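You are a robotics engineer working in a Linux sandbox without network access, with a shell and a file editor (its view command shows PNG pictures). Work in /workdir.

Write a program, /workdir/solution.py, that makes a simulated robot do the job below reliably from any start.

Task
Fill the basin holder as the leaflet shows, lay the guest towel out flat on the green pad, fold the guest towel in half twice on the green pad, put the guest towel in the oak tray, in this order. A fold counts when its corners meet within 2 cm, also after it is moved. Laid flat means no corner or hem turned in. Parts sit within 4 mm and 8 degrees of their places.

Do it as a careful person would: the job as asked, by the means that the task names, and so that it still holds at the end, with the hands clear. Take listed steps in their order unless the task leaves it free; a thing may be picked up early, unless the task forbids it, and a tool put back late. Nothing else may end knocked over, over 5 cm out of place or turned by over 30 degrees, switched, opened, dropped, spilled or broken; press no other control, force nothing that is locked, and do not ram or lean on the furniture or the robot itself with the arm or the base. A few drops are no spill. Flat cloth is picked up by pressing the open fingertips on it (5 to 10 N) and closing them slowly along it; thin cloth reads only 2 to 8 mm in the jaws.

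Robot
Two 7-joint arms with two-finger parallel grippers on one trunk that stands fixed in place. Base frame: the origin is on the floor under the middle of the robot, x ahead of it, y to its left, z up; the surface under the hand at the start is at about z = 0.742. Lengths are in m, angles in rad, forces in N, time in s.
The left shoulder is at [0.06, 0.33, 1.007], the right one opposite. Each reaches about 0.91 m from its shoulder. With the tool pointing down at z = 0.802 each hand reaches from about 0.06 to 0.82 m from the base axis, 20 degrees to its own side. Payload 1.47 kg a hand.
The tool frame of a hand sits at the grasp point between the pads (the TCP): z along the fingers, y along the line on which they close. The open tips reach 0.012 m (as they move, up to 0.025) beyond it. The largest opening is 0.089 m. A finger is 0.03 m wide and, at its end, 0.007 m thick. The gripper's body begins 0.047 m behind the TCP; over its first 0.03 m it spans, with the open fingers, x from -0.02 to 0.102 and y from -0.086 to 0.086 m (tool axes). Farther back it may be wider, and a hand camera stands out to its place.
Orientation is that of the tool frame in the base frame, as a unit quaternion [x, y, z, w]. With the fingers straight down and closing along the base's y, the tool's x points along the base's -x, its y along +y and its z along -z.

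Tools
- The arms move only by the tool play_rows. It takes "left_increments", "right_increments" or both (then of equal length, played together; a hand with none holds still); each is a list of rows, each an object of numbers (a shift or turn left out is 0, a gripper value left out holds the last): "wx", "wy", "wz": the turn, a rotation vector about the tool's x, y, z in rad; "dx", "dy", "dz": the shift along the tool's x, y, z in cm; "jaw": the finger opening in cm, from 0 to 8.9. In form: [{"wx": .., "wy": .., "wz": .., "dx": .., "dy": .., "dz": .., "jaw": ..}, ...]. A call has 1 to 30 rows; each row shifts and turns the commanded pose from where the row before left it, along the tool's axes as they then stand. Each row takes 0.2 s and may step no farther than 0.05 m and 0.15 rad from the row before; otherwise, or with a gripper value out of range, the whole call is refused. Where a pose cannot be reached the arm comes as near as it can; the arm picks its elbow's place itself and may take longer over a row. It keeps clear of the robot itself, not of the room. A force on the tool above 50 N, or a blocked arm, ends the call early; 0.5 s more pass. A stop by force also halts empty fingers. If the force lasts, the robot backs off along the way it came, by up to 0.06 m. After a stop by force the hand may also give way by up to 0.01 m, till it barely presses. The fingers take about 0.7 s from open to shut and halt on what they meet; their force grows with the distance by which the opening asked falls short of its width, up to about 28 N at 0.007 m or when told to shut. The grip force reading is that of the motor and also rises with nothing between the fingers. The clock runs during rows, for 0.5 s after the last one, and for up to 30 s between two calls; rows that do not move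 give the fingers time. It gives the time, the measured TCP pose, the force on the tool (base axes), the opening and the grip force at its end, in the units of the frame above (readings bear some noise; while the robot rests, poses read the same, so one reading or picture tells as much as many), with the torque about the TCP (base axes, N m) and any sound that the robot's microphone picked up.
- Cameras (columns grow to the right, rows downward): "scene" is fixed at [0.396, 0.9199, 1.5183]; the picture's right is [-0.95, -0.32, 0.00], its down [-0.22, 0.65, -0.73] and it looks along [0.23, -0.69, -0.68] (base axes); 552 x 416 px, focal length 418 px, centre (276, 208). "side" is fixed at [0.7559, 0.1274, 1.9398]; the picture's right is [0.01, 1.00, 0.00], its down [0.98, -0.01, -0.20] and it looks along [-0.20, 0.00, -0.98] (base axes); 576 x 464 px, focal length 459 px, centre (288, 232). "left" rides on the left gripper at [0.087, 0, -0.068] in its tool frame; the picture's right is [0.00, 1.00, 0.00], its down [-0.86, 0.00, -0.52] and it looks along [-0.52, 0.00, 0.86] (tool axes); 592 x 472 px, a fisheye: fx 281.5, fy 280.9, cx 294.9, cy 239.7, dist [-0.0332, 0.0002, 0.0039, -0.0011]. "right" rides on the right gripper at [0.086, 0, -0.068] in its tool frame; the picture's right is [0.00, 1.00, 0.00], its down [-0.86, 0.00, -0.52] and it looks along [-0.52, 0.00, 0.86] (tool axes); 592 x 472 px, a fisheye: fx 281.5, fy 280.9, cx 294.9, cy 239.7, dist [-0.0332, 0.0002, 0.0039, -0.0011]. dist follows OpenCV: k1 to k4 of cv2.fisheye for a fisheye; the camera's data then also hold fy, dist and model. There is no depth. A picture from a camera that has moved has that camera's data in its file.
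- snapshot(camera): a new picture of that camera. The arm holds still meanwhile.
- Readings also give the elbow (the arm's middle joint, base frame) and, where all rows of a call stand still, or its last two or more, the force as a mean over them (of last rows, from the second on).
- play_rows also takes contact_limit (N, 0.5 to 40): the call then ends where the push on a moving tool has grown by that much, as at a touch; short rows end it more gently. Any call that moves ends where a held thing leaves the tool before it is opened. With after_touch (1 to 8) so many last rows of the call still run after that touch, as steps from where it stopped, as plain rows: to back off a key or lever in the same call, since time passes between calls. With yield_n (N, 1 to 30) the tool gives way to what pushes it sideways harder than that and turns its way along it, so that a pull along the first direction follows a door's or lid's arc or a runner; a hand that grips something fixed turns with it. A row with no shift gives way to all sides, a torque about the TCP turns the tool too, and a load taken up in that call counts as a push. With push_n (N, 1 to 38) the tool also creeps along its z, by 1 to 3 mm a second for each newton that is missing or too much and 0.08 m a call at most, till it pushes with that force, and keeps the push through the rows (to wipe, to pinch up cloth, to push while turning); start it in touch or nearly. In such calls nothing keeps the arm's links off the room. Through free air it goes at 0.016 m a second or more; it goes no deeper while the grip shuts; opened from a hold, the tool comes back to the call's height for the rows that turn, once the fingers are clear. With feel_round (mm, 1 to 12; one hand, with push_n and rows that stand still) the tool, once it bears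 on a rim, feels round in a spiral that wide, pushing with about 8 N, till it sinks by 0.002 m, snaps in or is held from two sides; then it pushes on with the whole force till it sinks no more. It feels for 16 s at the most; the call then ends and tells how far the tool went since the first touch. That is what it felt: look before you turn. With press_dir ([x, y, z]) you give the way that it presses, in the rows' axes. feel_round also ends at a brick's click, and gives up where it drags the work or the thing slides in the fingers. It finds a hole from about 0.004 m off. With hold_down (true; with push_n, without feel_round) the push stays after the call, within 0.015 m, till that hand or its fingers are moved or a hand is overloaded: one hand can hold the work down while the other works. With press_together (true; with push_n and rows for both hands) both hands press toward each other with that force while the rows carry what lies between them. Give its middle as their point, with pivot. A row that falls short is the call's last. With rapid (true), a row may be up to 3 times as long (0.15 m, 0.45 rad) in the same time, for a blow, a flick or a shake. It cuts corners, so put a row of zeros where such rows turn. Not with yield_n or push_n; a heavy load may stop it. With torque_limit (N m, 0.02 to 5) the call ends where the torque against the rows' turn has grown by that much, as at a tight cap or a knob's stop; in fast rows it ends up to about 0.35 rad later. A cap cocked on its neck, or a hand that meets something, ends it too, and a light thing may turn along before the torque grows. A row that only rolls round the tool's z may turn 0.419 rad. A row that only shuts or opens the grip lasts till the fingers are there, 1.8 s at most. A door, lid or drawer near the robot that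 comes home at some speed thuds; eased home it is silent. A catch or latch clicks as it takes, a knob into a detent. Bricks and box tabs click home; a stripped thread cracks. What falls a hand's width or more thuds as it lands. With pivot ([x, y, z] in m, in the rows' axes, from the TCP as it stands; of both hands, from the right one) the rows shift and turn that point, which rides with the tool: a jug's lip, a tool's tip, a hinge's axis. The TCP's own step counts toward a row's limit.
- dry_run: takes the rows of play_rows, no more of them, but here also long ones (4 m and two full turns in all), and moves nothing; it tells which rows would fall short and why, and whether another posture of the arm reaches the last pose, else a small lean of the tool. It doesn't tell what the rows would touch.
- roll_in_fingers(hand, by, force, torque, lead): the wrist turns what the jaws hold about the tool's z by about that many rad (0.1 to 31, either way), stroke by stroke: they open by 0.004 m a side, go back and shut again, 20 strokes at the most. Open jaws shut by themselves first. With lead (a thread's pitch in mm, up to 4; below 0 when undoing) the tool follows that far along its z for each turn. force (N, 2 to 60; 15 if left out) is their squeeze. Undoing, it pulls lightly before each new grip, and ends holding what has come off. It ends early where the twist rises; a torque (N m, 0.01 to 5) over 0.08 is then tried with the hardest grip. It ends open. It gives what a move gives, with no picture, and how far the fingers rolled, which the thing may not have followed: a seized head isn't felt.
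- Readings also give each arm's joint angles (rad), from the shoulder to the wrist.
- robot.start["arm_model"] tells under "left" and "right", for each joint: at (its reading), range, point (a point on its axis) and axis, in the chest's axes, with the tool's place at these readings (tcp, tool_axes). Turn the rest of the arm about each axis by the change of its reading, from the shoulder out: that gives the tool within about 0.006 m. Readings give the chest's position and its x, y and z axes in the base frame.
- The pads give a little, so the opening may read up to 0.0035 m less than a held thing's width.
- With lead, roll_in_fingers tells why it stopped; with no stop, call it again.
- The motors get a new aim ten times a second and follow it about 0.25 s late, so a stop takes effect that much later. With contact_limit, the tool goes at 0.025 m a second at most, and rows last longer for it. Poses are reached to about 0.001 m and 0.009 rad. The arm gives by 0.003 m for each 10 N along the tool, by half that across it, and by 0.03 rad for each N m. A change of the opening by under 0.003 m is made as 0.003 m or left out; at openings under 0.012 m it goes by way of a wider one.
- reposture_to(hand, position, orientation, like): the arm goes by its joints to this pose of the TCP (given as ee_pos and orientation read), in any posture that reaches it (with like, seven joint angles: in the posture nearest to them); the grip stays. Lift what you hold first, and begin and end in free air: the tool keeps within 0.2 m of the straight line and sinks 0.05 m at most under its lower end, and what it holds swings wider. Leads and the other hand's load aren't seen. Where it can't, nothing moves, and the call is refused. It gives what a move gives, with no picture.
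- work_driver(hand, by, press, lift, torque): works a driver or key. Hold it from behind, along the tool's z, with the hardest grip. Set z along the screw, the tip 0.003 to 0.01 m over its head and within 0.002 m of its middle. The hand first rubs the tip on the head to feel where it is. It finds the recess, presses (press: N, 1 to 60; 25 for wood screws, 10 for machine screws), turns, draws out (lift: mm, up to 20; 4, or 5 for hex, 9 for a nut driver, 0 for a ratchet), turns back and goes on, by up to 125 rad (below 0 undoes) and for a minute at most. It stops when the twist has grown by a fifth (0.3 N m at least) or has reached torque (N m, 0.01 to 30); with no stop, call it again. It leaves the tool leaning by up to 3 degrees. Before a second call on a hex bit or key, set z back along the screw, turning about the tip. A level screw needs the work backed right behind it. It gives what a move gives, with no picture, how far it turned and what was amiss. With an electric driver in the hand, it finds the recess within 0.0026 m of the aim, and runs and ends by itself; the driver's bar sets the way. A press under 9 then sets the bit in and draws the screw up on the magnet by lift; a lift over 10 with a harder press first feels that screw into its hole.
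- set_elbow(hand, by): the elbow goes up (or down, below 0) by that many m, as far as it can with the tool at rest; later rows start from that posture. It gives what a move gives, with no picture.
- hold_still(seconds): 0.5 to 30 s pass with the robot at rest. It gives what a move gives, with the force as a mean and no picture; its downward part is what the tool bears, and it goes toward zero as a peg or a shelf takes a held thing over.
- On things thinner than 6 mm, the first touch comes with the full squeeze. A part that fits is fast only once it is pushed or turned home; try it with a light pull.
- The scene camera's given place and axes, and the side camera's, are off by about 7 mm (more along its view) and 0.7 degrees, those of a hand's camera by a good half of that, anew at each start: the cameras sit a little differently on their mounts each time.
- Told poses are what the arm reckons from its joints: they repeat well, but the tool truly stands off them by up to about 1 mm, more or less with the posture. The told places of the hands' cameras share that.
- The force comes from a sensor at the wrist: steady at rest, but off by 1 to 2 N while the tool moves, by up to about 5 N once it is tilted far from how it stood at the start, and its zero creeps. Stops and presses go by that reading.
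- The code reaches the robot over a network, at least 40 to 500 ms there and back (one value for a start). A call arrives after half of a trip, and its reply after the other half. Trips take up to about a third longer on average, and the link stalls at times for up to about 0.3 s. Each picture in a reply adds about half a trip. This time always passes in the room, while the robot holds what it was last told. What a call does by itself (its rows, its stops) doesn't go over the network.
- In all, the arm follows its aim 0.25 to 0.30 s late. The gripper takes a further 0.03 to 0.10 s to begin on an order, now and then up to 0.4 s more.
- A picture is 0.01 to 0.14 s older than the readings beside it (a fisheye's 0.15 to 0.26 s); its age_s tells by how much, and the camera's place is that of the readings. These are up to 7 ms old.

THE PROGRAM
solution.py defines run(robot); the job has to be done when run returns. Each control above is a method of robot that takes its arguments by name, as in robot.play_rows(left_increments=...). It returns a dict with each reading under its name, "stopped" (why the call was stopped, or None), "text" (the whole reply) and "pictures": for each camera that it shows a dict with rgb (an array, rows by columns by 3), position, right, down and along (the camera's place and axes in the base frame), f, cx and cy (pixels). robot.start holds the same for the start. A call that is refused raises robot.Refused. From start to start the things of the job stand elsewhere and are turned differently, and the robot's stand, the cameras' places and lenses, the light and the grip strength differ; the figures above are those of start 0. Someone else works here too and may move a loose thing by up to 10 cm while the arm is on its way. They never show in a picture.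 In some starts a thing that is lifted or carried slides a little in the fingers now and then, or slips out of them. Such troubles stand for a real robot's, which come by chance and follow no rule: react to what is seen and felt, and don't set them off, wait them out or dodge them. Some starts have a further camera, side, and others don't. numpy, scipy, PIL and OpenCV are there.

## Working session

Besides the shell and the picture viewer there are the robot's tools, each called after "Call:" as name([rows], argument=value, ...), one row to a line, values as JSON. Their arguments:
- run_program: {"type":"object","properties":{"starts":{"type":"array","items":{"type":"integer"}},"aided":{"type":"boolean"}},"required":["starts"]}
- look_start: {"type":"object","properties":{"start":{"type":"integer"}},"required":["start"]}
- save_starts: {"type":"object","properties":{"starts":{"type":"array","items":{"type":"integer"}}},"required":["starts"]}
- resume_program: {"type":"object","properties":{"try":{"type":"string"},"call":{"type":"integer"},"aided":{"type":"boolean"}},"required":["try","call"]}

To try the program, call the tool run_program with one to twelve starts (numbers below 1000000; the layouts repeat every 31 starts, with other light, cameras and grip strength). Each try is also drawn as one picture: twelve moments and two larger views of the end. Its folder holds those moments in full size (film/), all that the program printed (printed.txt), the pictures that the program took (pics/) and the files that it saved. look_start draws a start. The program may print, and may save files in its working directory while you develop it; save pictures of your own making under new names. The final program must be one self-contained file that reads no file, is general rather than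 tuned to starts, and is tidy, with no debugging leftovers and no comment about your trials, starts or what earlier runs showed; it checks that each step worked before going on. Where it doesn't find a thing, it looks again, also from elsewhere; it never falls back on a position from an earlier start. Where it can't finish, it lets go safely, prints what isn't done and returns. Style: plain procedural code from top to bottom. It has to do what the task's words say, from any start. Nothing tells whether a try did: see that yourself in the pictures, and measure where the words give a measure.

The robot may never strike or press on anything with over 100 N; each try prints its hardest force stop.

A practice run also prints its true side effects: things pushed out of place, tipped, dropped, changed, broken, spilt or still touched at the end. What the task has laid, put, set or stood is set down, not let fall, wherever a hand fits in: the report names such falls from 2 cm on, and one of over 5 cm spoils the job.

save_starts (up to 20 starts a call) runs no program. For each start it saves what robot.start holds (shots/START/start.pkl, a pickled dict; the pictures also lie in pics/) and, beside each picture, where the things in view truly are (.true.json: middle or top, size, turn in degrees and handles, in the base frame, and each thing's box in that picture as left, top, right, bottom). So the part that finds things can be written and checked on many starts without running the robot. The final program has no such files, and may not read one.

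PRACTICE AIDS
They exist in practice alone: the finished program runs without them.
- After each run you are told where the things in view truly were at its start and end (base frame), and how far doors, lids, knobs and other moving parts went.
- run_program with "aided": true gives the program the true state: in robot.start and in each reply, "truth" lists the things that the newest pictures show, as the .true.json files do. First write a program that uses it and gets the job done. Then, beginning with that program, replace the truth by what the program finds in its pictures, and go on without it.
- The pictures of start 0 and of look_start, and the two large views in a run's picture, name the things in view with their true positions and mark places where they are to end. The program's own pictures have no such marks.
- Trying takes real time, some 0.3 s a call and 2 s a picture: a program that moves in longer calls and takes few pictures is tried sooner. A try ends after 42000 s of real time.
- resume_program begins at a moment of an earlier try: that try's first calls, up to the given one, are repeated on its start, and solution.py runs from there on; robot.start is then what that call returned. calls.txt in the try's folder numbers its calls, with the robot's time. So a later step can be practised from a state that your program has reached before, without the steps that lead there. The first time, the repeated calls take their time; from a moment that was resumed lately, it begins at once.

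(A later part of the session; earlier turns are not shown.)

```bash
cd /workdir; cat dev/p0_head.py dev/p1_motion.py dev/p2_camera.py
```

```text
"""Fill the basin holder, lay the guest towel flat, fold it twice and put it in the oak tray."""
import itertools

import cv2
import numpy as np
from scipy import ndimage
from scipy.optimize import least_squares
from scipy.spatial.transform import Rotation

HANDS = ("left", "right")
OTHER = {"left": "right", "right": "left"}
SIDE = {"left": 1.0, "right": -1.0}
UP = np.array([0.0, 0.0, 1.0])

# Sizes of the things, in m.
TABLE_Z = 0.740
PAD_Z = 0.742
TRAY_FLOOR = 0.746
PAD_HALF = np.array([0.225, 0.255])
TOWEL_LONG, TOWEL_SHORT, LAYER = 0.437, 0.277, 0.006
STRIP, PACKET = 0.145, 0.222  # the towel's width after the first fold, and its length after the second

# The rigid things, in frames at the middle of their feet, with z up and x along the holder.
#   size: along x, y and z.  rings: radius and height of the foot, of the body's upper end and of the top.
#   tint: red and blue against the pad's green, and how far they may stray.  label: the heights of a pale band.
#   socket, bore: its place along the holder and that hole's size.  grip: where the pads hold it, over its foot.
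HOLDER, BEAKER, SOAP, TRAY = "basin holder", "tooth beaker", "wrapped soap", "oak tray"
BOTTLE = dict(size=(0.03, 0.03, 0.083), rings=((0.015, 0.002), (0.015, 0.058), (0.01, 0.083)), label=(0.024, 0.05),
              bore=0.0317, grip=0.05)
WOOD = (0.44, -0.16, 0.13, 0.17)
THINGS = {
    "toothbrush tube": dict(size=(0.02, 0.02, 0.1), rings=((0.009, 0.002), (0.0096, 0.096), (0.0096, 0.097)),
                            tint=(0.38, -0.75, 0.16, 0.5), label=(0.06, 0.064), socket=-0.1028, bore=0.0198, grip=0.07),
    BEAKER: dict(size=(0.056, 0.056, 0.085), rings=((0.026, 0.002), (0.028, 0.085), (0.026, 0.085)),
                 tint=(0.265, 0.12, 0.06, 0.065), socket=-0.0518, bore=0.0538, grip=0.062),
    "mouthwash bottle": dict(BOTTLE, tint=(-0.2, 0.38, 0.25, 0.18), socket=0.0021),
    "hand cream bottle": dict(BOTTLE, tint=(0.53, 0.2, 0.16, 0.12), socket=0.05),
    SOAP: dict(size=(0.018, 0.05, 0.045), tint=(0.09, -0.01, 0.065, 0.1), label=(0.023, 0.04), socket=0.0962,
               bore=(0.0196, 0.0515), grip=0.04),
    HOLDER: dict(size=(0.243, 0.072, 0.03), tint=WOOD),
    TRAY: dict(size=(0.33, 0.215, 0.028), tint=WOOD),
}
PARTS = list(THINGS)[:5]  # in the leaflet's order
SOCKET_FLOOR = 0.009

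PATIENCE = 2700.0  # the time in s after which the towel is given up

# What the program has learnt so far: the last readings, the commanded poses, the things' places.
known = {}


class Trouble(Exception):
    """A step did not work."""


# ---------------------------------------------------------------- geometry

def unit(v):
    v = np.asarray(v, float)
    return v / (np.linalg.norm(v) + 1e-12)


def wrap(angle):
    return (angle + np.pi) % (2 * np.pi) - np.pi


def bearing(v):
    return np.arctan2(v[1], v[0])


def heading(angle):
    return np.array([np.cos(angle), np.sin(angle)])


def across(v):
    """The level vector a quarter turn to the left of v."""
    return np.array([-v[1], v[0]])


def at(xy, z):
    return np.array([xy[0], xy[1], z], float)


def spin(vector):
    return Rotation.from_rotvec(np.asarray(vector, float)).as_matrix()


def turn_between(a, b):
    return Rotation.from_matrix(a.T @ b).as_rotvec()


def tool(yaw, lean=0.0, towards=None):
    """Tool axes: fingers down, camera on the side of yaw, the tips leaning to the bearing given."""
    c, s = np.cos(yaw), np.sin(yaw)
    towards = yaw if towards is None else towards
    return spin(-lean * at(across(heading(towards)), 0)) @ np.array([[c, s, 0], [s, -c, 0], [0, 0, -1.0]])


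def tip_reach(opening):
    """How far the fingertips stand beyond the TCP at this opening."""
    return np.sqrt(0.055 ** 2 - (opening / 2 - 0.009) ** 2) - 0.030


# ---------------------------------------------------------------- the arms

def shoulder(hand):
    return known["chest"] + known["chest_axes"] @ known["model"][hand]["point"][0]


def outward(hand, point):
    return bearing(np.asarray(point)[:2] - shoulder(hand)[:2])


def stretch_of(hand, point, axes):
    """How far from the shoulder the wrist has to be for this pose; the arm spans 0.649 m."""
    wrist = point - 0.247 * axes[:, 2] - shoulder(hand)
    along = wrist @ axes[:, 2]
    return np.hypot(along, np.linalg.norm(wrist - along * axes[:, 2]) - 0.076)


def in_reach(hand, point, axes):
    return stretch_of(hand, point, axes) < 0.636


def leaning(hand, point, yaw, least=0.0):
    """The pose at this point that leans outward no more than the reach asks for."""
    for lean in np.arange(least, 1.4, 0.04):
        axes = tool(yaw, lean, outward(hand, point))
        if stretch_of(hand, point, axes) < 0.62:
            break
    return np.asarray(point, float), axes


def easy_yaw(hand, point, yaw):
    """Of yaw and its opposite, the one with the last joint nearer to the middle of its range."""
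    out = outward(hand, point)
    return out + wrap(2 * (yaw - out)) / 2


def forward(hand, joints):
    """The TCP, the tool axes, and the joints' points and axes at these joint angles."""
    model = known["model"][hand]
    turn, shift, points, axes = known["chest_axes"], known["chest"], [], []
    for point, axis, angle in zip(np.array(model["point"]), model["axis"], np.subtract(joints, model["at"])):
        points.append(turn @ point + shift)
        axes.append(turn @ unit(axis))
        step = spin(unit(axis) * angle)
        shift, turn = shift + turn @ (point - step @ point), turn @ step
    return turn @ model["tcp"] + shift, turn @ np.array(model["tool_axes"]).T, np.array(points), np.array(axes)


def inverse(hand, point, axes, joints=None):
    """Joint angles for a pose, elbow up unless others are given to begin from; None if out of reach."""
    model = known["model"][hand]
    low, high = np.array(model["range"]).T
    if joints is None:
        out = outward(hand, point)
        joints = np.array([out * model["axis"][0][2], 0.2, 0, 1.6, 0, 1.3, SIDE[hand] * wrap(bearing(axes[:, 0]) - out)])
    for _ in range(60):
        tcp, now, points, pivots = forward(hand, joints)
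        miss = np.r_[point - tcp, 0.3 * now @ turn_between(now, axes)]
        if np.linalg.norm(miss) < 5e-4:
            return joints
        slope = np.r_[np.cross(pivots, tcp - points).T, 0.3 * pivots.T]
        step = slope.T @ np.linalg.solve(slope @ slope.T + 1e-4 * np.eye(6), miss)
        joints = np.clip(joints + step * min(1, 0.3 / np.abs(step).max()), low + 0.05, high - 0.05)
    return None


def pose(hand):
    reply = known["reply"]
    return np.array(reply[hand + "_ee_pos"], float), Rotation.from_quat(reply[hand + "_orientation"]).as_matrix()


def opening(hand):
    return known["reply"][hand + "_opening"]


def call(control, **arguments):
    try:
        reply = getattr(known["robot"], control)(**arguments)
    except known["robot"].Refused as refusal:
        raise Trouble("%s was refused: %s" % (control, refusal)) from None
    if "left_ee_pos" in reply:
        known["reply"] = reply
    dbg_reply(control, reply)  #DBG
    return reply


def rows_along(poses, costs, count, ease):
    """So many rows that lead through the poses; costs is the running length of the way in rows."""
    share = np.arange(1, count + 1) / count
    if ease:
        share = share - 0.6 * np.sin(2 * np.pi * share) / (2 * np.pi)
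    rows, (point, axes) = [], poses[0]
    for cost in share * costs[-1]:
        leg = min(np.searchsorted(costs, cost, "right"), len(poses) - 1)
        part = (cost - costs[leg - 1]) / (costs[leg] - costs[leg - 1])
        (p0, a0), (p1, a1) = poses[leg - 1], poses[leg]
        next_point, next_axes = p0 + part * (p1 - p0), a0 @ spin(part * turn_between(a0, a1))
        values = np.r_[100 * axes.T @ (next_point - point), turn_between(axes, next_axes)]
        rows.append(dict(zip(("dx", "dy", "dz", "wx", "wy", "wz"), values.tolist())))
        point, axes = next_point, next_axes
    return rows


def play(rows, **options):
    """Play each hand's rows together. Tells whether they all ran."""
    for first in range(0, len(next(iter(rows.values()))), 30):
        reply = call("play_rows", **{hand + "_increments": part[first:first + 30] for hand, part in rows.items()}, **options)
        if reply["stopped"] or "out of reach" in reply["text"]:
            known["aim"].update({hand: pose(hand) for hand in rows})
            return False
    return True


def roll_of(hand, point, axes):
    """About the last joint's angle in this pose: 0 with the camera on the far side."""
    out = outward(hand, point)
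    upright = Rotation.align_vectors([-UP], [axes[:, 2]])[0].as_matrix() @ axes
    return wrap(bearing(upright[:, 0]) - out)


def move(ways, speed=0.24, jaw=None, ease=False, rest=0, **options):
    """Lead each hand through its way, a list of points or (point, axes). Tells whether they all arrived."""
    plans = {}
    for hand, way in ways.items():
        poses = [known["aim"][hand]]
        for stop in way:
            stop = stop if isinstance(stop, tuple) else (np.asarray(stop, float), poses[-1][1])
            rolls = roll_of(hand, *poses[-1]), roll_of(hand, *stop)
            if abs(rolls[0] - rolls[1]) > 2.2:
                middle = (poses[-1][0] + stop[0]) / 2
                poses.append(leaning(hand, middle, outward(hand, middle) + np.mean(rolls)))
            poses.append(stop)
        legs = [max(np.linalg.norm(b[0] - a[0]) / (0.2 * speed), np.linalg.norm(turn_between(a[1], b[1])) / 0.145, 1e-6)
                for a, b in zip(poses, poses[1:])]
        plans[hand] = poses, np.r_[0, np.cumsum(legs)]
    count = int(np.ceil(max(costs[-1] for _, costs in plans.values()) * (1.6 if ease else 1)))
    rows = {hand: rows_along(*plan, count, ease) + [{"dz": 0.0}] * rest for hand, plan in plans.items()}
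    if jaw is not None:
        for hand in rows:
            rows[hand][0]["jaw"] = 100.0 * jaw
    if not play(rows, **options):
        return False
    for hand, (poses, _) in plans.items():
        astray = np.linalg.norm(pose(hand)[0] - poses[-1][0]) > 0.012
        known["aim"][hand] = pose(hand) if astray else poses[-1]
    return True


def go(ways, **options):
    """A move that has to arrive."""
    if not move(ways, **options):
        raise Trouble("a move was cut short: %s" % (known["reply"]["stopped"] or "out of reach"))


def aimed(hand, shift=0.0):
    return known["aim"][hand][0] + shift


def set_jaws(hands, width):
    play({hand: [{"jaw": 100.0 * width}] for hand in hands})


def reposture(hand, point, axes):
    """Go to a pose by the joints, elbow up."""
    joints = inverse(hand, point, axes)
    if joints is None:
        raise Trouble("no posture for the %s arm" % hand)
    call("reposture_to", hand=hand, position=np.asarray(point, float).tolist(),
         orientation=Rotation.from_matrix(axes).as_quat().tolist(), like=joints.tolist())
    known["aim"][hand] = pose(hand)


def wake(robot):
    start = robot.start
    known.clear()
    known.update(robot=robot, reply=start, model=start["arm_model"], chest=np.array(start["chest position"], float),
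                 chest_axes=np.array(start["chest axes"], float).T, mount={}, tint={}, frames={}, seated=[])
    known["aim"] = {hand: pose(hand) for hand in HANDS}


# ---------------------------------------------------------------- the hand cameras

def view_of(hand, picture):
    """A hand's picture with its colours as logs of red and blue over green, and the parts free of the gripper."""
    rgb = picture["rgb"].astype(np.float32)
    logs = np.log(cv2.GaussianBlur(rgb, (0, 0), 0.8) + 2)
    view = dict(picture, hand=hand, rgb=rgb, light=logs[..., 1], tint=logs[..., [0, 2]] - logs[..., 1:2])
    rows, columns = np.indices(rgb.shape[:2])
    inside = np.hypot(columns - view["cx"], rows - view["cy"]) < 1.02 * view["f"]
    body = rows > view["cy"] + 0.55 * view["f"]
    dark = (rgb.max(-1) < 62) & (rows > view["cy"]) & (np.abs(view["tint"]).max(-1) < 0.3)
    fingers = ndimage.binary_propagation(body, mask=body | ndimage.binary_opening(dark, iterations=2))
    fingers = cv2.morphologyEx(fingers.astype(np.uint8), cv2.MORPH_CLOSE, np.ones((11, 11), np.uint8))
    view["free"] = inside & (cv2.dilate(fingers, np.ones((9, 9), np.uint8)) == 0)
    green = view["free"] & (view["tint"][..., 0] < -0.09) & (view["tint"][..., 1] < -0.05) & (view["light"] > 4.2)
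    if green.sum() > 8000 or hand not in known["tint"]:
        known["tint"][hand] = np.median(view["tint"][green], axis=0) if green.any() else np.array([-0.21, -0.25])
    view["red"], view["blue"] = np.moveaxis(view["tint"] - known["tint"][hand], -1, 0).astype(np.float32)
    return view


def look(hand):
    return view_of(hand, call("snapshot", camera=hand)["pictures"][hand])


def camera_pose(view, mount=None):
    """The camera's place and axes, with its mount's error taken out."""
    mount = known["mount"].get(view["hand"], np.zeros(6)) if mount is None else mount
    axes = np.array([view["right"], view["down"], view["along"]], float).T
    return view["position"] + axes @ mount[:3], axes @ spin(mount[3:])


def bend(view, angle):
    k = view["dist"]
    return angle * (1 + angle ** 2 * (k[0] + angle ** 2 * (k[1] + angle ** 2 * (k[2] + angle ** 2 * k[3]))))


def project(view, points):
    """The pixels of points in the base frame."""
    origin, axes = camera_pose(view)
    x, y, z = np.moveaxis((np.asarray(points, float) - origin) @ axes, -1, 0)
    radius = np.hypot(x, y) + 1e-12
    scale = bend(view, np.minimum(np.arctan2(radius, z), 1.6)) / radius
    return np.stack([view["cx"] + view["f"] * scale * x, view["cy"] + view["fy"] * scale * y], -1)


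def rays(view, pixels, mount=None):
    """The camera's place and the directions in which it sees these pixels."""
    origin, axes = camera_pose(view, mount)
    pixels = np.asarray(pixels, float)
    x, y = (pixels[..., 0] - view["cx"]) / view["f"], (pixels[..., 1] - view["cy"]) / view["fy"]
    radius = np.hypot(x, y) + 1e-12
    angle = radius
    for _ in range(6):
        angle = angle + radius - bend(view, angle)
    return origin, np.stack([np.sin(angle) * x / radius, np.sin(angle) * y / radius, np.cos(angle)], -1) @ axes.T


def on_level(view, pixels, z, mount=None):
    """Where the pixels' rays meet the level z, as x and y."""
    origin, ways = rays(view, pixels, mount)
    return origin[:2] + ways[..., :2] * (z - origin[2]) / np.minimum(ways[..., 2:], -1e-3)


def sample(image, pixels):
    """An image's values at a two-dimensional array of pixels."""
    return cv2.remap(image.astype(np.float32), pixels.astype(np.float32), None, cv2.INTER_LINEAR)


def on_z(xy, z):
    return np.concatenate([xy, np.broadcast_to(z, np.shape(xy)[:-1])[..., None]], -1)


def largest(mask):
    labels, count = ndimage.label(mask)
    return labels == 1 + np.argmax(np.bincount(labels.ravel())[1:]) if count else np.zeros(mask.shape, bool)


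def pad_colour(view):
    return view["free"] & (np.abs(view["red"]) < 0.13) & (np.abs(view["blue"]) < 0.13)


def table_colour(view):
    return view["free"] & (np.abs(view["red"] - 0.3) < 0.06) & (np.abs(view["blue"] - 0.02) < 0.06)


# ---------------------------------------------------------------- the pad, and the cameras' mounts

def pad_axes(pad=None):
    yaw = (known["pad"] if pad is None else pad)[2]
    return np.array([heading(yaw), across(heading(yaw))]).T


def pad_point(x, y):
    """The point x beyond and y to the left of the pad's middle."""
    return known["pad"][:2] + pad_axes() @ [x, y]


def pad_local(xy):
    return (np.asarray(xy)[..., :2] - known["pad"][:2]) @ pad_axes()


def rough_pad(views):
    """The pad's middle and turn from the green in these views, or None."""
    grid = np.moveaxis(np.mgrid[0.15:1.15:0.004, -0.6:0.6:0.004], 0, -1)
    green = np.zeros(grid.shape[:2], bool)
    for view in views:
        green |= sample(pad_colour(view), project(view, on_z(grid, PAD_Z))) > 0.5
    green = largest(ndimage.binary_opening(green, np.ones((7, 7))))
    if green.sum() < 5000:
        return None
    middle, size, degrees = cv2.minAreaRect(grid[green].astype(np.float32))
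    if np.abs(np.sort(size) - 2 * PAD_HALF).max() > 0.05:
        return None
    return np.r_[middle, wrap(4 * np.radians(degrees)) / 4]


def pad_edge_pixels(view, width):
    """Pixels on the pad's edges, sought within width of where they should be, and each edge's normal."""
    offsets = np.linspace(-width, width, 41)
    spots, normals = [], []
    for normal in np.array([[1.0, 0], [-1, 0], [0, 1], [0, -1]]):
        reach = np.abs(across(normal)) @ PAD_HALF - 0.02
        for along in np.arange(-reach, reach, 0.008):
            spots.append(normal * PAD_HALF + along * across(normal))
            normals.append(normal)
    spots, normals = np.array(spots), np.array(normals)
    lines = known["pad"][:2] + (spots[:, None] + offsets[:, None] * normals[:, None]) @ pad_axes().T
    pixels = project(view, on_z(lines, PAD_Z))
    redness = sample(view["rgb"][..., 0], pixels)
    inner, outer = redness[:, :4].mean(1), redness[:, -4:].mean(1)
    good = (sample(pad_colour(view), pixels)[:, :4].min(1) > 0.9) & (sample(view["free"], pixels).min(1) > 0.9)
    good &= (sample(view["red"], pixels)[:, -3] > 0.22) & (sample(view["blue"], pixels)[:, -3] < 0.15) & (outer > 1.3 * inner)
    share = (redness - inner[:, None]) / (outer - inner + 1e-6)[:, None]
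    after = np.clip(np.argmax(share > 0.5, axis=1), 1, 40)
    each = np.arange(len(spots))
    part = (0.5 - share[each, after - 1]) / (share[each, after] - share[each, after - 1] + 1e-9)
    found = pixels[each, after - 1] + np.clip(part, 0, 1)[:, None] * (pixels[each, after] - pixels[each, after - 1])
    return found[good], normals[good]


def calibrate(views):
    """Fit the pad's place and the errors of the cameras' mounts to the pad's edges in these views."""
    def misses(values):
        out = [values[3:15] / np.tile([0.004] * 3 + [0.007] * 3, 2)]
        for view, (pixels, normals) in zip(views, edges):
            mount = values[3:9] if view["hand"] == "left" else values[9:15]
            seen = on_level(view, pixels, PAD_Z, mount)
            distance = np.linalg.norm(on_z(seen, PAD_Z) - view["position"], axis=1)
            local = (seen - values[:2]) @ pad_axes(values)
            beyond = (local * normals).sum(1) - np.abs(normals) @ PAD_HALF
            out.append(beyond / distance ** 2 * (view["position"][2] - PAD_Z) * view["f"])
        return np.concatenate(out)

    values = np.r_[known["pad"], np.zeros(12)]
    for width in (0.022, 0.012, 0.01):
        edges = [pad_edge_pixels(view, width) for view in views]
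        values = least_squares(misses, values, loss="soft_l1", f_scale=0.5, x_scale=0.003).x
        known["pad"], known["mount"] = values[:3], {"left": values[3:9], "right": values[9:15]}
    dbg("calibrated", np.round(values * 1000, 1).tolist(), [len(e[0]) for e in edges], np.median(np.abs(misses(values))))  #DBG


def find_pad():
    """Look at the pad with both hands from several sides, and give those views."""
    views = [view_of(hand, known["robot"].start["pictures"][hand]) for hand in HANDS]
    reposture("left", np.array([0.45, 0.30, 1.06]), tool(-0.5))
    reposture("right", np.array([0.45, -0.20, 1.06]), tool(0.4))
    for left, right in (((0.50, 0.16), (0.50, -0.16)), ((0.58, 0.28), (0.58, -0.04)), ((0.58, 0.04), (0.58, -0.28))):
        go({"left": [leaning("left", at(left, 1.06), 0.0, 0.2)], "right": [leaning("right", at(right, 1.06), 0.0, 0.2)]}, rest=1)
        views += [look(hand) for hand in HANDS]
        known["pad"] = rough_pad(views)
        if known["pad"] is not None:
            break
    else:
        raise Trouble("the green pad was not found")
    go({hand: [leaning(hand, at(pad_point(-0.06, SIDE[hand] * 0.2), 0.97), -SIDE[hand] * np.pi / 2)] for hand in HANDS}, rest=1)
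    return views + [look(hand) for hand in HANDS]
```

```bash
cd /workdir; cat dev/p3_see.py
```

```text
# ---------------------------------------------------------------- seeing rigid things

CELL = 0.002
CELLS = np.moveaxis(np.mgrid[0.2:1.1:CELL, -0.75:0.8:CELL], 0, -1)


def cell_of(xy):
    """The indices of the cells at these places."""
    index = np.clip(np.rint((np.asarray(xy)[..., :2] - CELLS[0, 0]) / CELL), 0, np.array(CELLS.shape[:2]) - 1).astype(int)
    return index[..., 0], index[..., 1]


def cells_near(xy, reach):
    (top, bottom), (first, last) = cell_of([xy[:2] - reach, xy[:2] + reach])
    return CELLS[top:bottom + 1, first:last + 1]


def map_table(views):
    """Note the cells that show bare table or pad, and those of the table that are clear of the leaflet."""
    bare, shown = 0.0, 0.0
    for view in views:
        pixels = project(view, on_z(CELLS, TABLE_Z))
        bare, shown = bare + sample(pad_colour(view) | table_colour(view), pixels), shown + sample(view["free"], pixels)
    bare = largest(ndimage.binary_opening(ndimage.binary_closing(bare > 0.5 * shown + 0.1, iterations=2), iterations=4))
    x, y = np.moveaxis(pad_local(CELLS), -1, 0)
    if "table" not in known:
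        paper = (tinted(BEAKER, views, on_z(CELLS, TABLE_Z)) > 0.3) & (x > 0)
        paper = ndimage.binary_opening(ndimage.binary_closing(paper, np.ones((21, 21))), np.ones((41, 41)))
        known["table"] = (x > -PAD_HALF[0] - 0.02) & (x < 0.42) & (y < np.percentile(y[bare & (x < 0)], 99) - 0.01) & ~paper
    known["bare"] = bare & known["table"]


def placed(frame, points):
    """Points given in a frame (origin, axes), in the base frame."""
    return frame[0] + np.asarray(points, float) @ frame[1].T


def within(frame, points):
    """Points of the base frame, in a frame."""
    return (np.asarray(points, float) - frame[0]) @ frame[1]


def level_at(xy):
    return PAD_Z if (np.abs(pad_local(xy)) < PAD_HALF).all() else TABLE_Z


def upright(xy, yaw=0.0):
    return at(xy, level_at(xy)), spin(yaw * UP)


def fallen(name, xy, yaw):
    """The frame of a part that lies with its middle at this place and its top toward yaw."""
    thickness, _, height = THINGS[name]["size"]
    return at(xy - heading(yaw) * height / 2, level_at(xy) + thickness / 2), spin(yaw * UP) @ spin([0, np.pi / 2, 0])


def lies(frame):
    return frame[1][2, 2] < 0.5


def ring(radius, z, angles, x=0.0):
    """Points on a level circle, and its way at each."""
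    return on_z([x, 0] + radius * heading(angles).T, z), on_z(heading(angles + np.pi / 2).T, 0.0)


def segment(a, b, count):
    """Points on a straight edge, clear of its ends, and its way at each."""
    a, b = np.array(a, float), np.array(b, float)
    return a + np.linspace(0.12, 0.88, count)[:, None] * (b - a), np.tile(unit(b - a), (count, 1))


def rectangle(length, width, z, x=0.0):
    corners = [(x + a * length / 2, b * width / 2, z) for a, b in ((1, 1), (-1, 1), (-1, -1), (1, -1))]
    return [segment(a, b, 4 + int(np.hypot(a[0] - b[0], a[1] - b[1]) / 0.008)) for a, b in zip(corners, np.roll(corners, 1, 0))]


def round_edges(thing, eye):
    (foot, low), (waist, high), (top, height) = thing["rings"]
    facing, arc = bearing(eye), np.linspace(-1, 1, 12)
    edges = [ring(top, height, facing + np.pi + np.linspace(-1, 1, 24) * (3.0 if top > 0.02 else 1.6))]
    if eye[2] < height:
        edges = [ring(top, height, facing + 1.1 * arc)]
    if np.hypot(*eye[:2]) > 1.5 * waist + 0.15 * abs(eye[2]):
        graze = np.arccos(waist / np.hypot(*eye[:2]))
        edges += [segment(at(foot * heading(side), low), at(waist * heading(side), high), 12) for side in (facing - graze, facing + graze)]
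        edges.append(ring(foot, low, facing + np.pi * (eye[2] < 0) + 1.1 * arc))
        edges += [ring(waist, z, facing + 0.8 * arc[::2] + 0.07) for z in thing.get("label", ())]
    return edges


def soap_edges(thing, eye):
    """The edges of the faces that look toward the eye, and those of the label."""
    half, middle = np.array(thing["size"]) / 2, thing["size"][2] / 2 * UP
    edges = []
    for axis in range(3):
        first, second = np.eye(3)[axis - 1], np.eye(3)[axis - 2]
        for normals in ((a * first, b * second) for a in (1, -1) for b in (1, -1)):
            centre, reach = middle + sum(normals) * half, np.eye(3)[axis] * half
            if max(normal @ unit(eye - centre) for normal in normals) > 0.15:
                edges.append(segment(centre - reach, centre + reach, 4 + int(half[axis] / 0.004)))
    if abs(unit(eye - middle)[0]) > 0.4:
        edges += [segment((np.sign(eye[0]) * half[0], -0.02, z), (np.sign(eye[0]) * half[0], 0.02, z), 8) for z in thing["label"]]
    return edges


def edges_of(name, eye):
    """Points on the edges that a thing shows to an eye, and the edges' ways, all in the thing's frame."""
    thing = THINGS[name]
    if name in PARTS:
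        edges = soap_edges(thing, eye) if name == SOAP else round_edges(thing, eye)
    else:
        edges = rectangle(*thing["size"])
    for part in PARTS if name == HOLDER else ():
        socket, bore, height = THINGS[part]["socket"], THINGS[part]["bore"], thing["size"][2]
        if part not in known["seated"]:
            edges += rectangle(*bore, height, socket) if part == SOAP else [ring(bore / 2, height, np.arange(16) * np.pi / 8, socket)]
    return np.concatenate([points for points, _ in edges]), np.concatenate([ways for _, ways in edges])


def gap_to(name, frame, points):
    """About how far outside a thing each of these points lies."""
    size, local = np.array(THINGS[name]["size"]), within(frame, points)
    beside = (np.abs(local[..., :2]) - size[:2] / 2).max(-1)
    if "rings" in THINGS[name]:
        beside = np.hypot(local[..., 0], local[..., 1]) - size[0] / 2
    if name == TRAY:  # only its rim is in the way
        beside = np.abs(beside + 0.003) - 0.003
    return np.maximum(beside, np.abs(local[..., 2] - size[2] / 2) - size[2] / 2)


def held_frame(hand_pose=None):
    """The frame of the part in the left hand, if that is in this pose."""
    point, axes = hand_pose or pose("left")
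    return point + axes @ known["held"]["offset"], axes @ known["held"]["turn"]


def unhidden(eye, points, but):
    """Which of these points no part but the one named hides from the eye."""
    frames = dict(known["frames"], **({known["held"]["name"]: held_frame()} if "held" in known else {}))
    sights = points[:, None] + np.linspace(0.01, 0.8, 40)[:, None] * (eye - points)[:, None]
    clear = points[:, 2] > (TABLE_Z + THINGS[HOLDER]["size"][2] + 0.003) * (but in known["seated"])
    for name in PARTS:
        if name != but and name in frames:
            clear &= gap_to(name, frames[name], sights).min(1) > 0.002
    return clear


def likeness(view, name, pixels):
    """From 0 to 1, how much each of these pixels has a thing's tint."""
    red, blue, red_spread, blue_spread = THINGS[name]["tint"]
    off = ((sample(view["red"], pixels) - red) / red_spread) ** 2 + ((sample(view["blue"], pixels) - blue) / blue_spread) ** 2
    return np.exp(-off ** 2)


def match_edges(view, name, frame, reach):
    """For a thing's edge points in a view: those points, the edge pixels within reach, the normals, the contrasts."""
    eye = camera_pose(view)[0]
    local, ways = edges_of(name, within(frame, eye))
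    points = placed(frame, local)
    pixels = project(view, points)
    normals = across((project(view, points + 1e-4 * ways @ frame[1].T) - pixels).T).T
    normals /= np.linalg.norm(normals, axis=1, keepdims=True) + 1e-12
    width = 1.5 + reach * view["f"] / np.linalg.norm(points - eye, axis=1).mean()
    offsets = np.arange(-width - 2, width + 2.1, 0.25)
    lines = pixels[:, None] + offsets[:, None] * normals[:, None]
    colours = sample(view["rgb"], lines)
    change = ndimage.gaussian_filter1d(colours, 3.0, axis=1, order=1) * 4 / (colours.mean((1, 2))[:, None, None] + 15)
    slope = np.linalg.norm(change - 0.6 * change.mean(-1, keepdims=True), axis=-1)
    peaks = (slope >= np.roll(slope, 1, 1)) & (slope > np.roll(slope, -1, 1)) & (np.abs(offsets) <= width)
    own = 0.4 + ndimage.maximum_filter1d(likeness(view, name, lines), 21, axis=1)
    best = np.argmax(peaks * own * np.sqrt(slope) * np.exp(-0.7 * (offsets / width) ** 2), axis=1)
    each = np.arange(len(points))
    seen = (sample(view["free"], lines).min(1) > 0.9) & unhidden(eye, points, name)
    return local[seen], lines[each, best][seen], normals[seen], (slope * peaks)[each, best][seen]


def match_all(view, name, frame, reach):
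    """As match_edges, with the parts in the holder counted as belonging to it."""
    matches = [match_edges(view, name, frame, reach)]
    for part in known["seated"] if name == HOLDER else ():
        seat = [THINGS[part]["socket"], 0, SOCKET_FLOOR]
        local, found, normals, contrasts = match_edges(view, part, (placed(frame, seat), frame[1]), reach)
        matches.append((local[::2] + seat, found[::2], normals[::2], contrasts[::2]))
    return [np.concatenate(column) for column in zip(*matches)]


def fit(name, views, frame, freedom, reaches=(0.005, 0.003, 0.001)):
    """Move a frame till the thing's edges lie on those in the views. Gives it, and how well they match, from 0 to 1.

    Each row of freedom is a shift and a turn in the base frame, of the size that may be expected."""
    def moved(values):
        twist = values @ freedom
        return frame[0] + twist[:3], spin(twist[3:]) @ frame[1]

    def misses(values):
        now = moved(values)
        return np.concatenate([((project(view, placed(now, local)) - found) * normals).sum(1)
                               for view, (local, found, normals, _) in zip(views, matches)])

    values = np.zeros(len(freedom))
    for reach in reaches:
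        matches = [match_all(view, name, moved(values), reach) for view in views]
        weights = np.minimum(1, np.concatenate([match[3] for match in matches]) / 0.03)
        if len(weights) < 12:
            return frame, 0.0
        values = least_squares(lambda values: np.r_[weights * misses(values), 0.5 * values], values,
                               loss="cauchy", f_scale=0.4 + 250 * reach, max_nfev=15).x
    return moved(values), np.mean(weights * np.exp(-(misses(values) / 1.2) ** 4))


def on_table(name, frame):
    """The ways in which a thing on the table can be off."""
    sizes = [0.005, 0.005, 0.0005 * (name == HOLDER), 0, 0, 0.1 * ("rings" not in THINGS[name] or lies(frame))]
    return np.diag(sizes)[np.flatnonzero(sizes)]


def tinted(name, views, points):
    """For each of a two-dimensional array of points, how much it has the thing's tint in the views that show it."""
    total, count = 0.0, 0.2
    for view in views:
        pixels = project(view, points)
        shown = sample(view["free"], pixels)
        if points.size < 100:
            shown = shown * unhidden(camera_pose(view)[0], points.reshape(-1, 3), name).reshape(shown.shape)
        total, count = total + shown * likeness(view, name, pixels), count + shown
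    return total / count


def shows_tint(name, views, frame):
    """From 0 to 1, how much a thing's upper end has its tint, if it is in this frame."""
    length, width, height = THINGS[name]["size"]
    marks = [(0, 0, height - below) for below in (0.003, 0.007, 0.015, 0.025)]
    if name == BEAKER:
        marks = ring(width / 2 - 0.001, height, np.arange(12) * np.pi / 6)[0]
    if name not in PARTS:
        marks = [(x, y * (width / 2 - 0.004), height) for x in np.linspace(-0.45, 0.45, 8) * length for y in (1, -1)]
    return min(1.0, np.percentile(tinted(name, views, placed(frame, [marks])), 70) / 0.4)


def spots(name, views, cells, level, half, count):
    """The places and turns at which a level rectangle, disc or rim best explains a thing's tint over these cells."""
    prints = (tinted(name, views, on_z(cells, TABLE_Z + level)) * known["table"][cell_of(cells)]).astype(np.float32)
    reach = int(np.linalg.norm(half) / CELL) + 8
    grid = np.moveaxis(np.mgrid[-reach:reach + 1, -reach:reach + 1], 0, -1) * CELL
    yaws, scores = np.arange(0, np.pi, 0.006 / max(half)) if len(half) == 2 else [0.0], []
    for yaw in yaws:
        local = np.abs(grid @ np.array([heading(yaw), across(heading(yaw))]).T)
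        beyond = (local - half).max(-1) if len(half) == 2 else np.linalg.norm(local, axis=-1) - half[0]
        inside, halo = beyond < -0.001, (beyond > 0.004) & (beyond < 0.013)
        if name == BEAKER and len(half) == 1:
            inside = np.abs(beyond - 0.001) < 0.0013
        scores.append(cv2.filter2D(prints, -1, inside / inside.sum() - halo / halo.sum(), borderType=cv2.BORDER_CONSTANT))
    turns, scores, found = np.argmax(scores, axis=0), np.max(scores, axis=0), []
    while len(found) < count and scores.max() > 0.15:
        best = np.unravel_index(scores.argmax(), scores.shape)
        found.append((cells[best], yaws[turns[best]]))
        scores[np.linalg.norm(cells - cells[best], axis=-1) < max(half)] = 0
    return found


def verified(name, views, guess):
    """A guess at a thing's frame after fitting, and its merit from 0 to 1: how well its edges and its tint match."""
    frame, match = fit(name, views, guess, on_table(name, guess))
    return frame, match * (0.65 + 0.35 * shows_tint(name, views, frame))


def locate(name, views, cells, least=0.55):
    """The frame of a thing that stands or lies over these cells, or None if no place has this merit."""
    thing = THINGS[name]
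    length, width, height = thing["size"]
    half = [thing["rings"][2][0]] if "rings" in thing else [length / 2, width / 2]
    guesses = [upright(xy, yaw + turn) for xy, yaw in spots(name, views, cells, height - 0.001, half, 4)
               for turn in ((0, np.pi) if name == HOLDER else (0,))]
    if name in PARTS:
        guesses += [fallen(name, xy, yaw + turn) for xy, yaw in spots(name, views, cells, length * 0.7, [height / 2, width / 2], 2)
                    for turn in np.arange(0, 6, np.pi / 2 if name == SOAP else np.pi)]
    results = [verified(name, views, guess) for guess in guesses]
    frame, merit = max(results, key=lambda result: result[1] - 0.05 * lies(result[0]), default=(None, 0))
    if frame and merit < 0.8:
        results = [verified(name, views, (frame[0] + shift * at(heading(angle), 0), frame[1]))
                   for shift in ((0.006,) if name in PARTS else (0.011, 0.022)) for angle in np.arange(6) * np.pi / 3]
        frame, merit = max(results + [(frame, merit)], key=lambda result: result[1])
    dbg("locate", name, frame and (frame[0], lies(frame)), sorted([(round(m, 2), int(lies(f))) for f, m in results])[::-1][:3])  #DBG
    known["last"] = results  #DBG
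    return frame if merit > least else None
```

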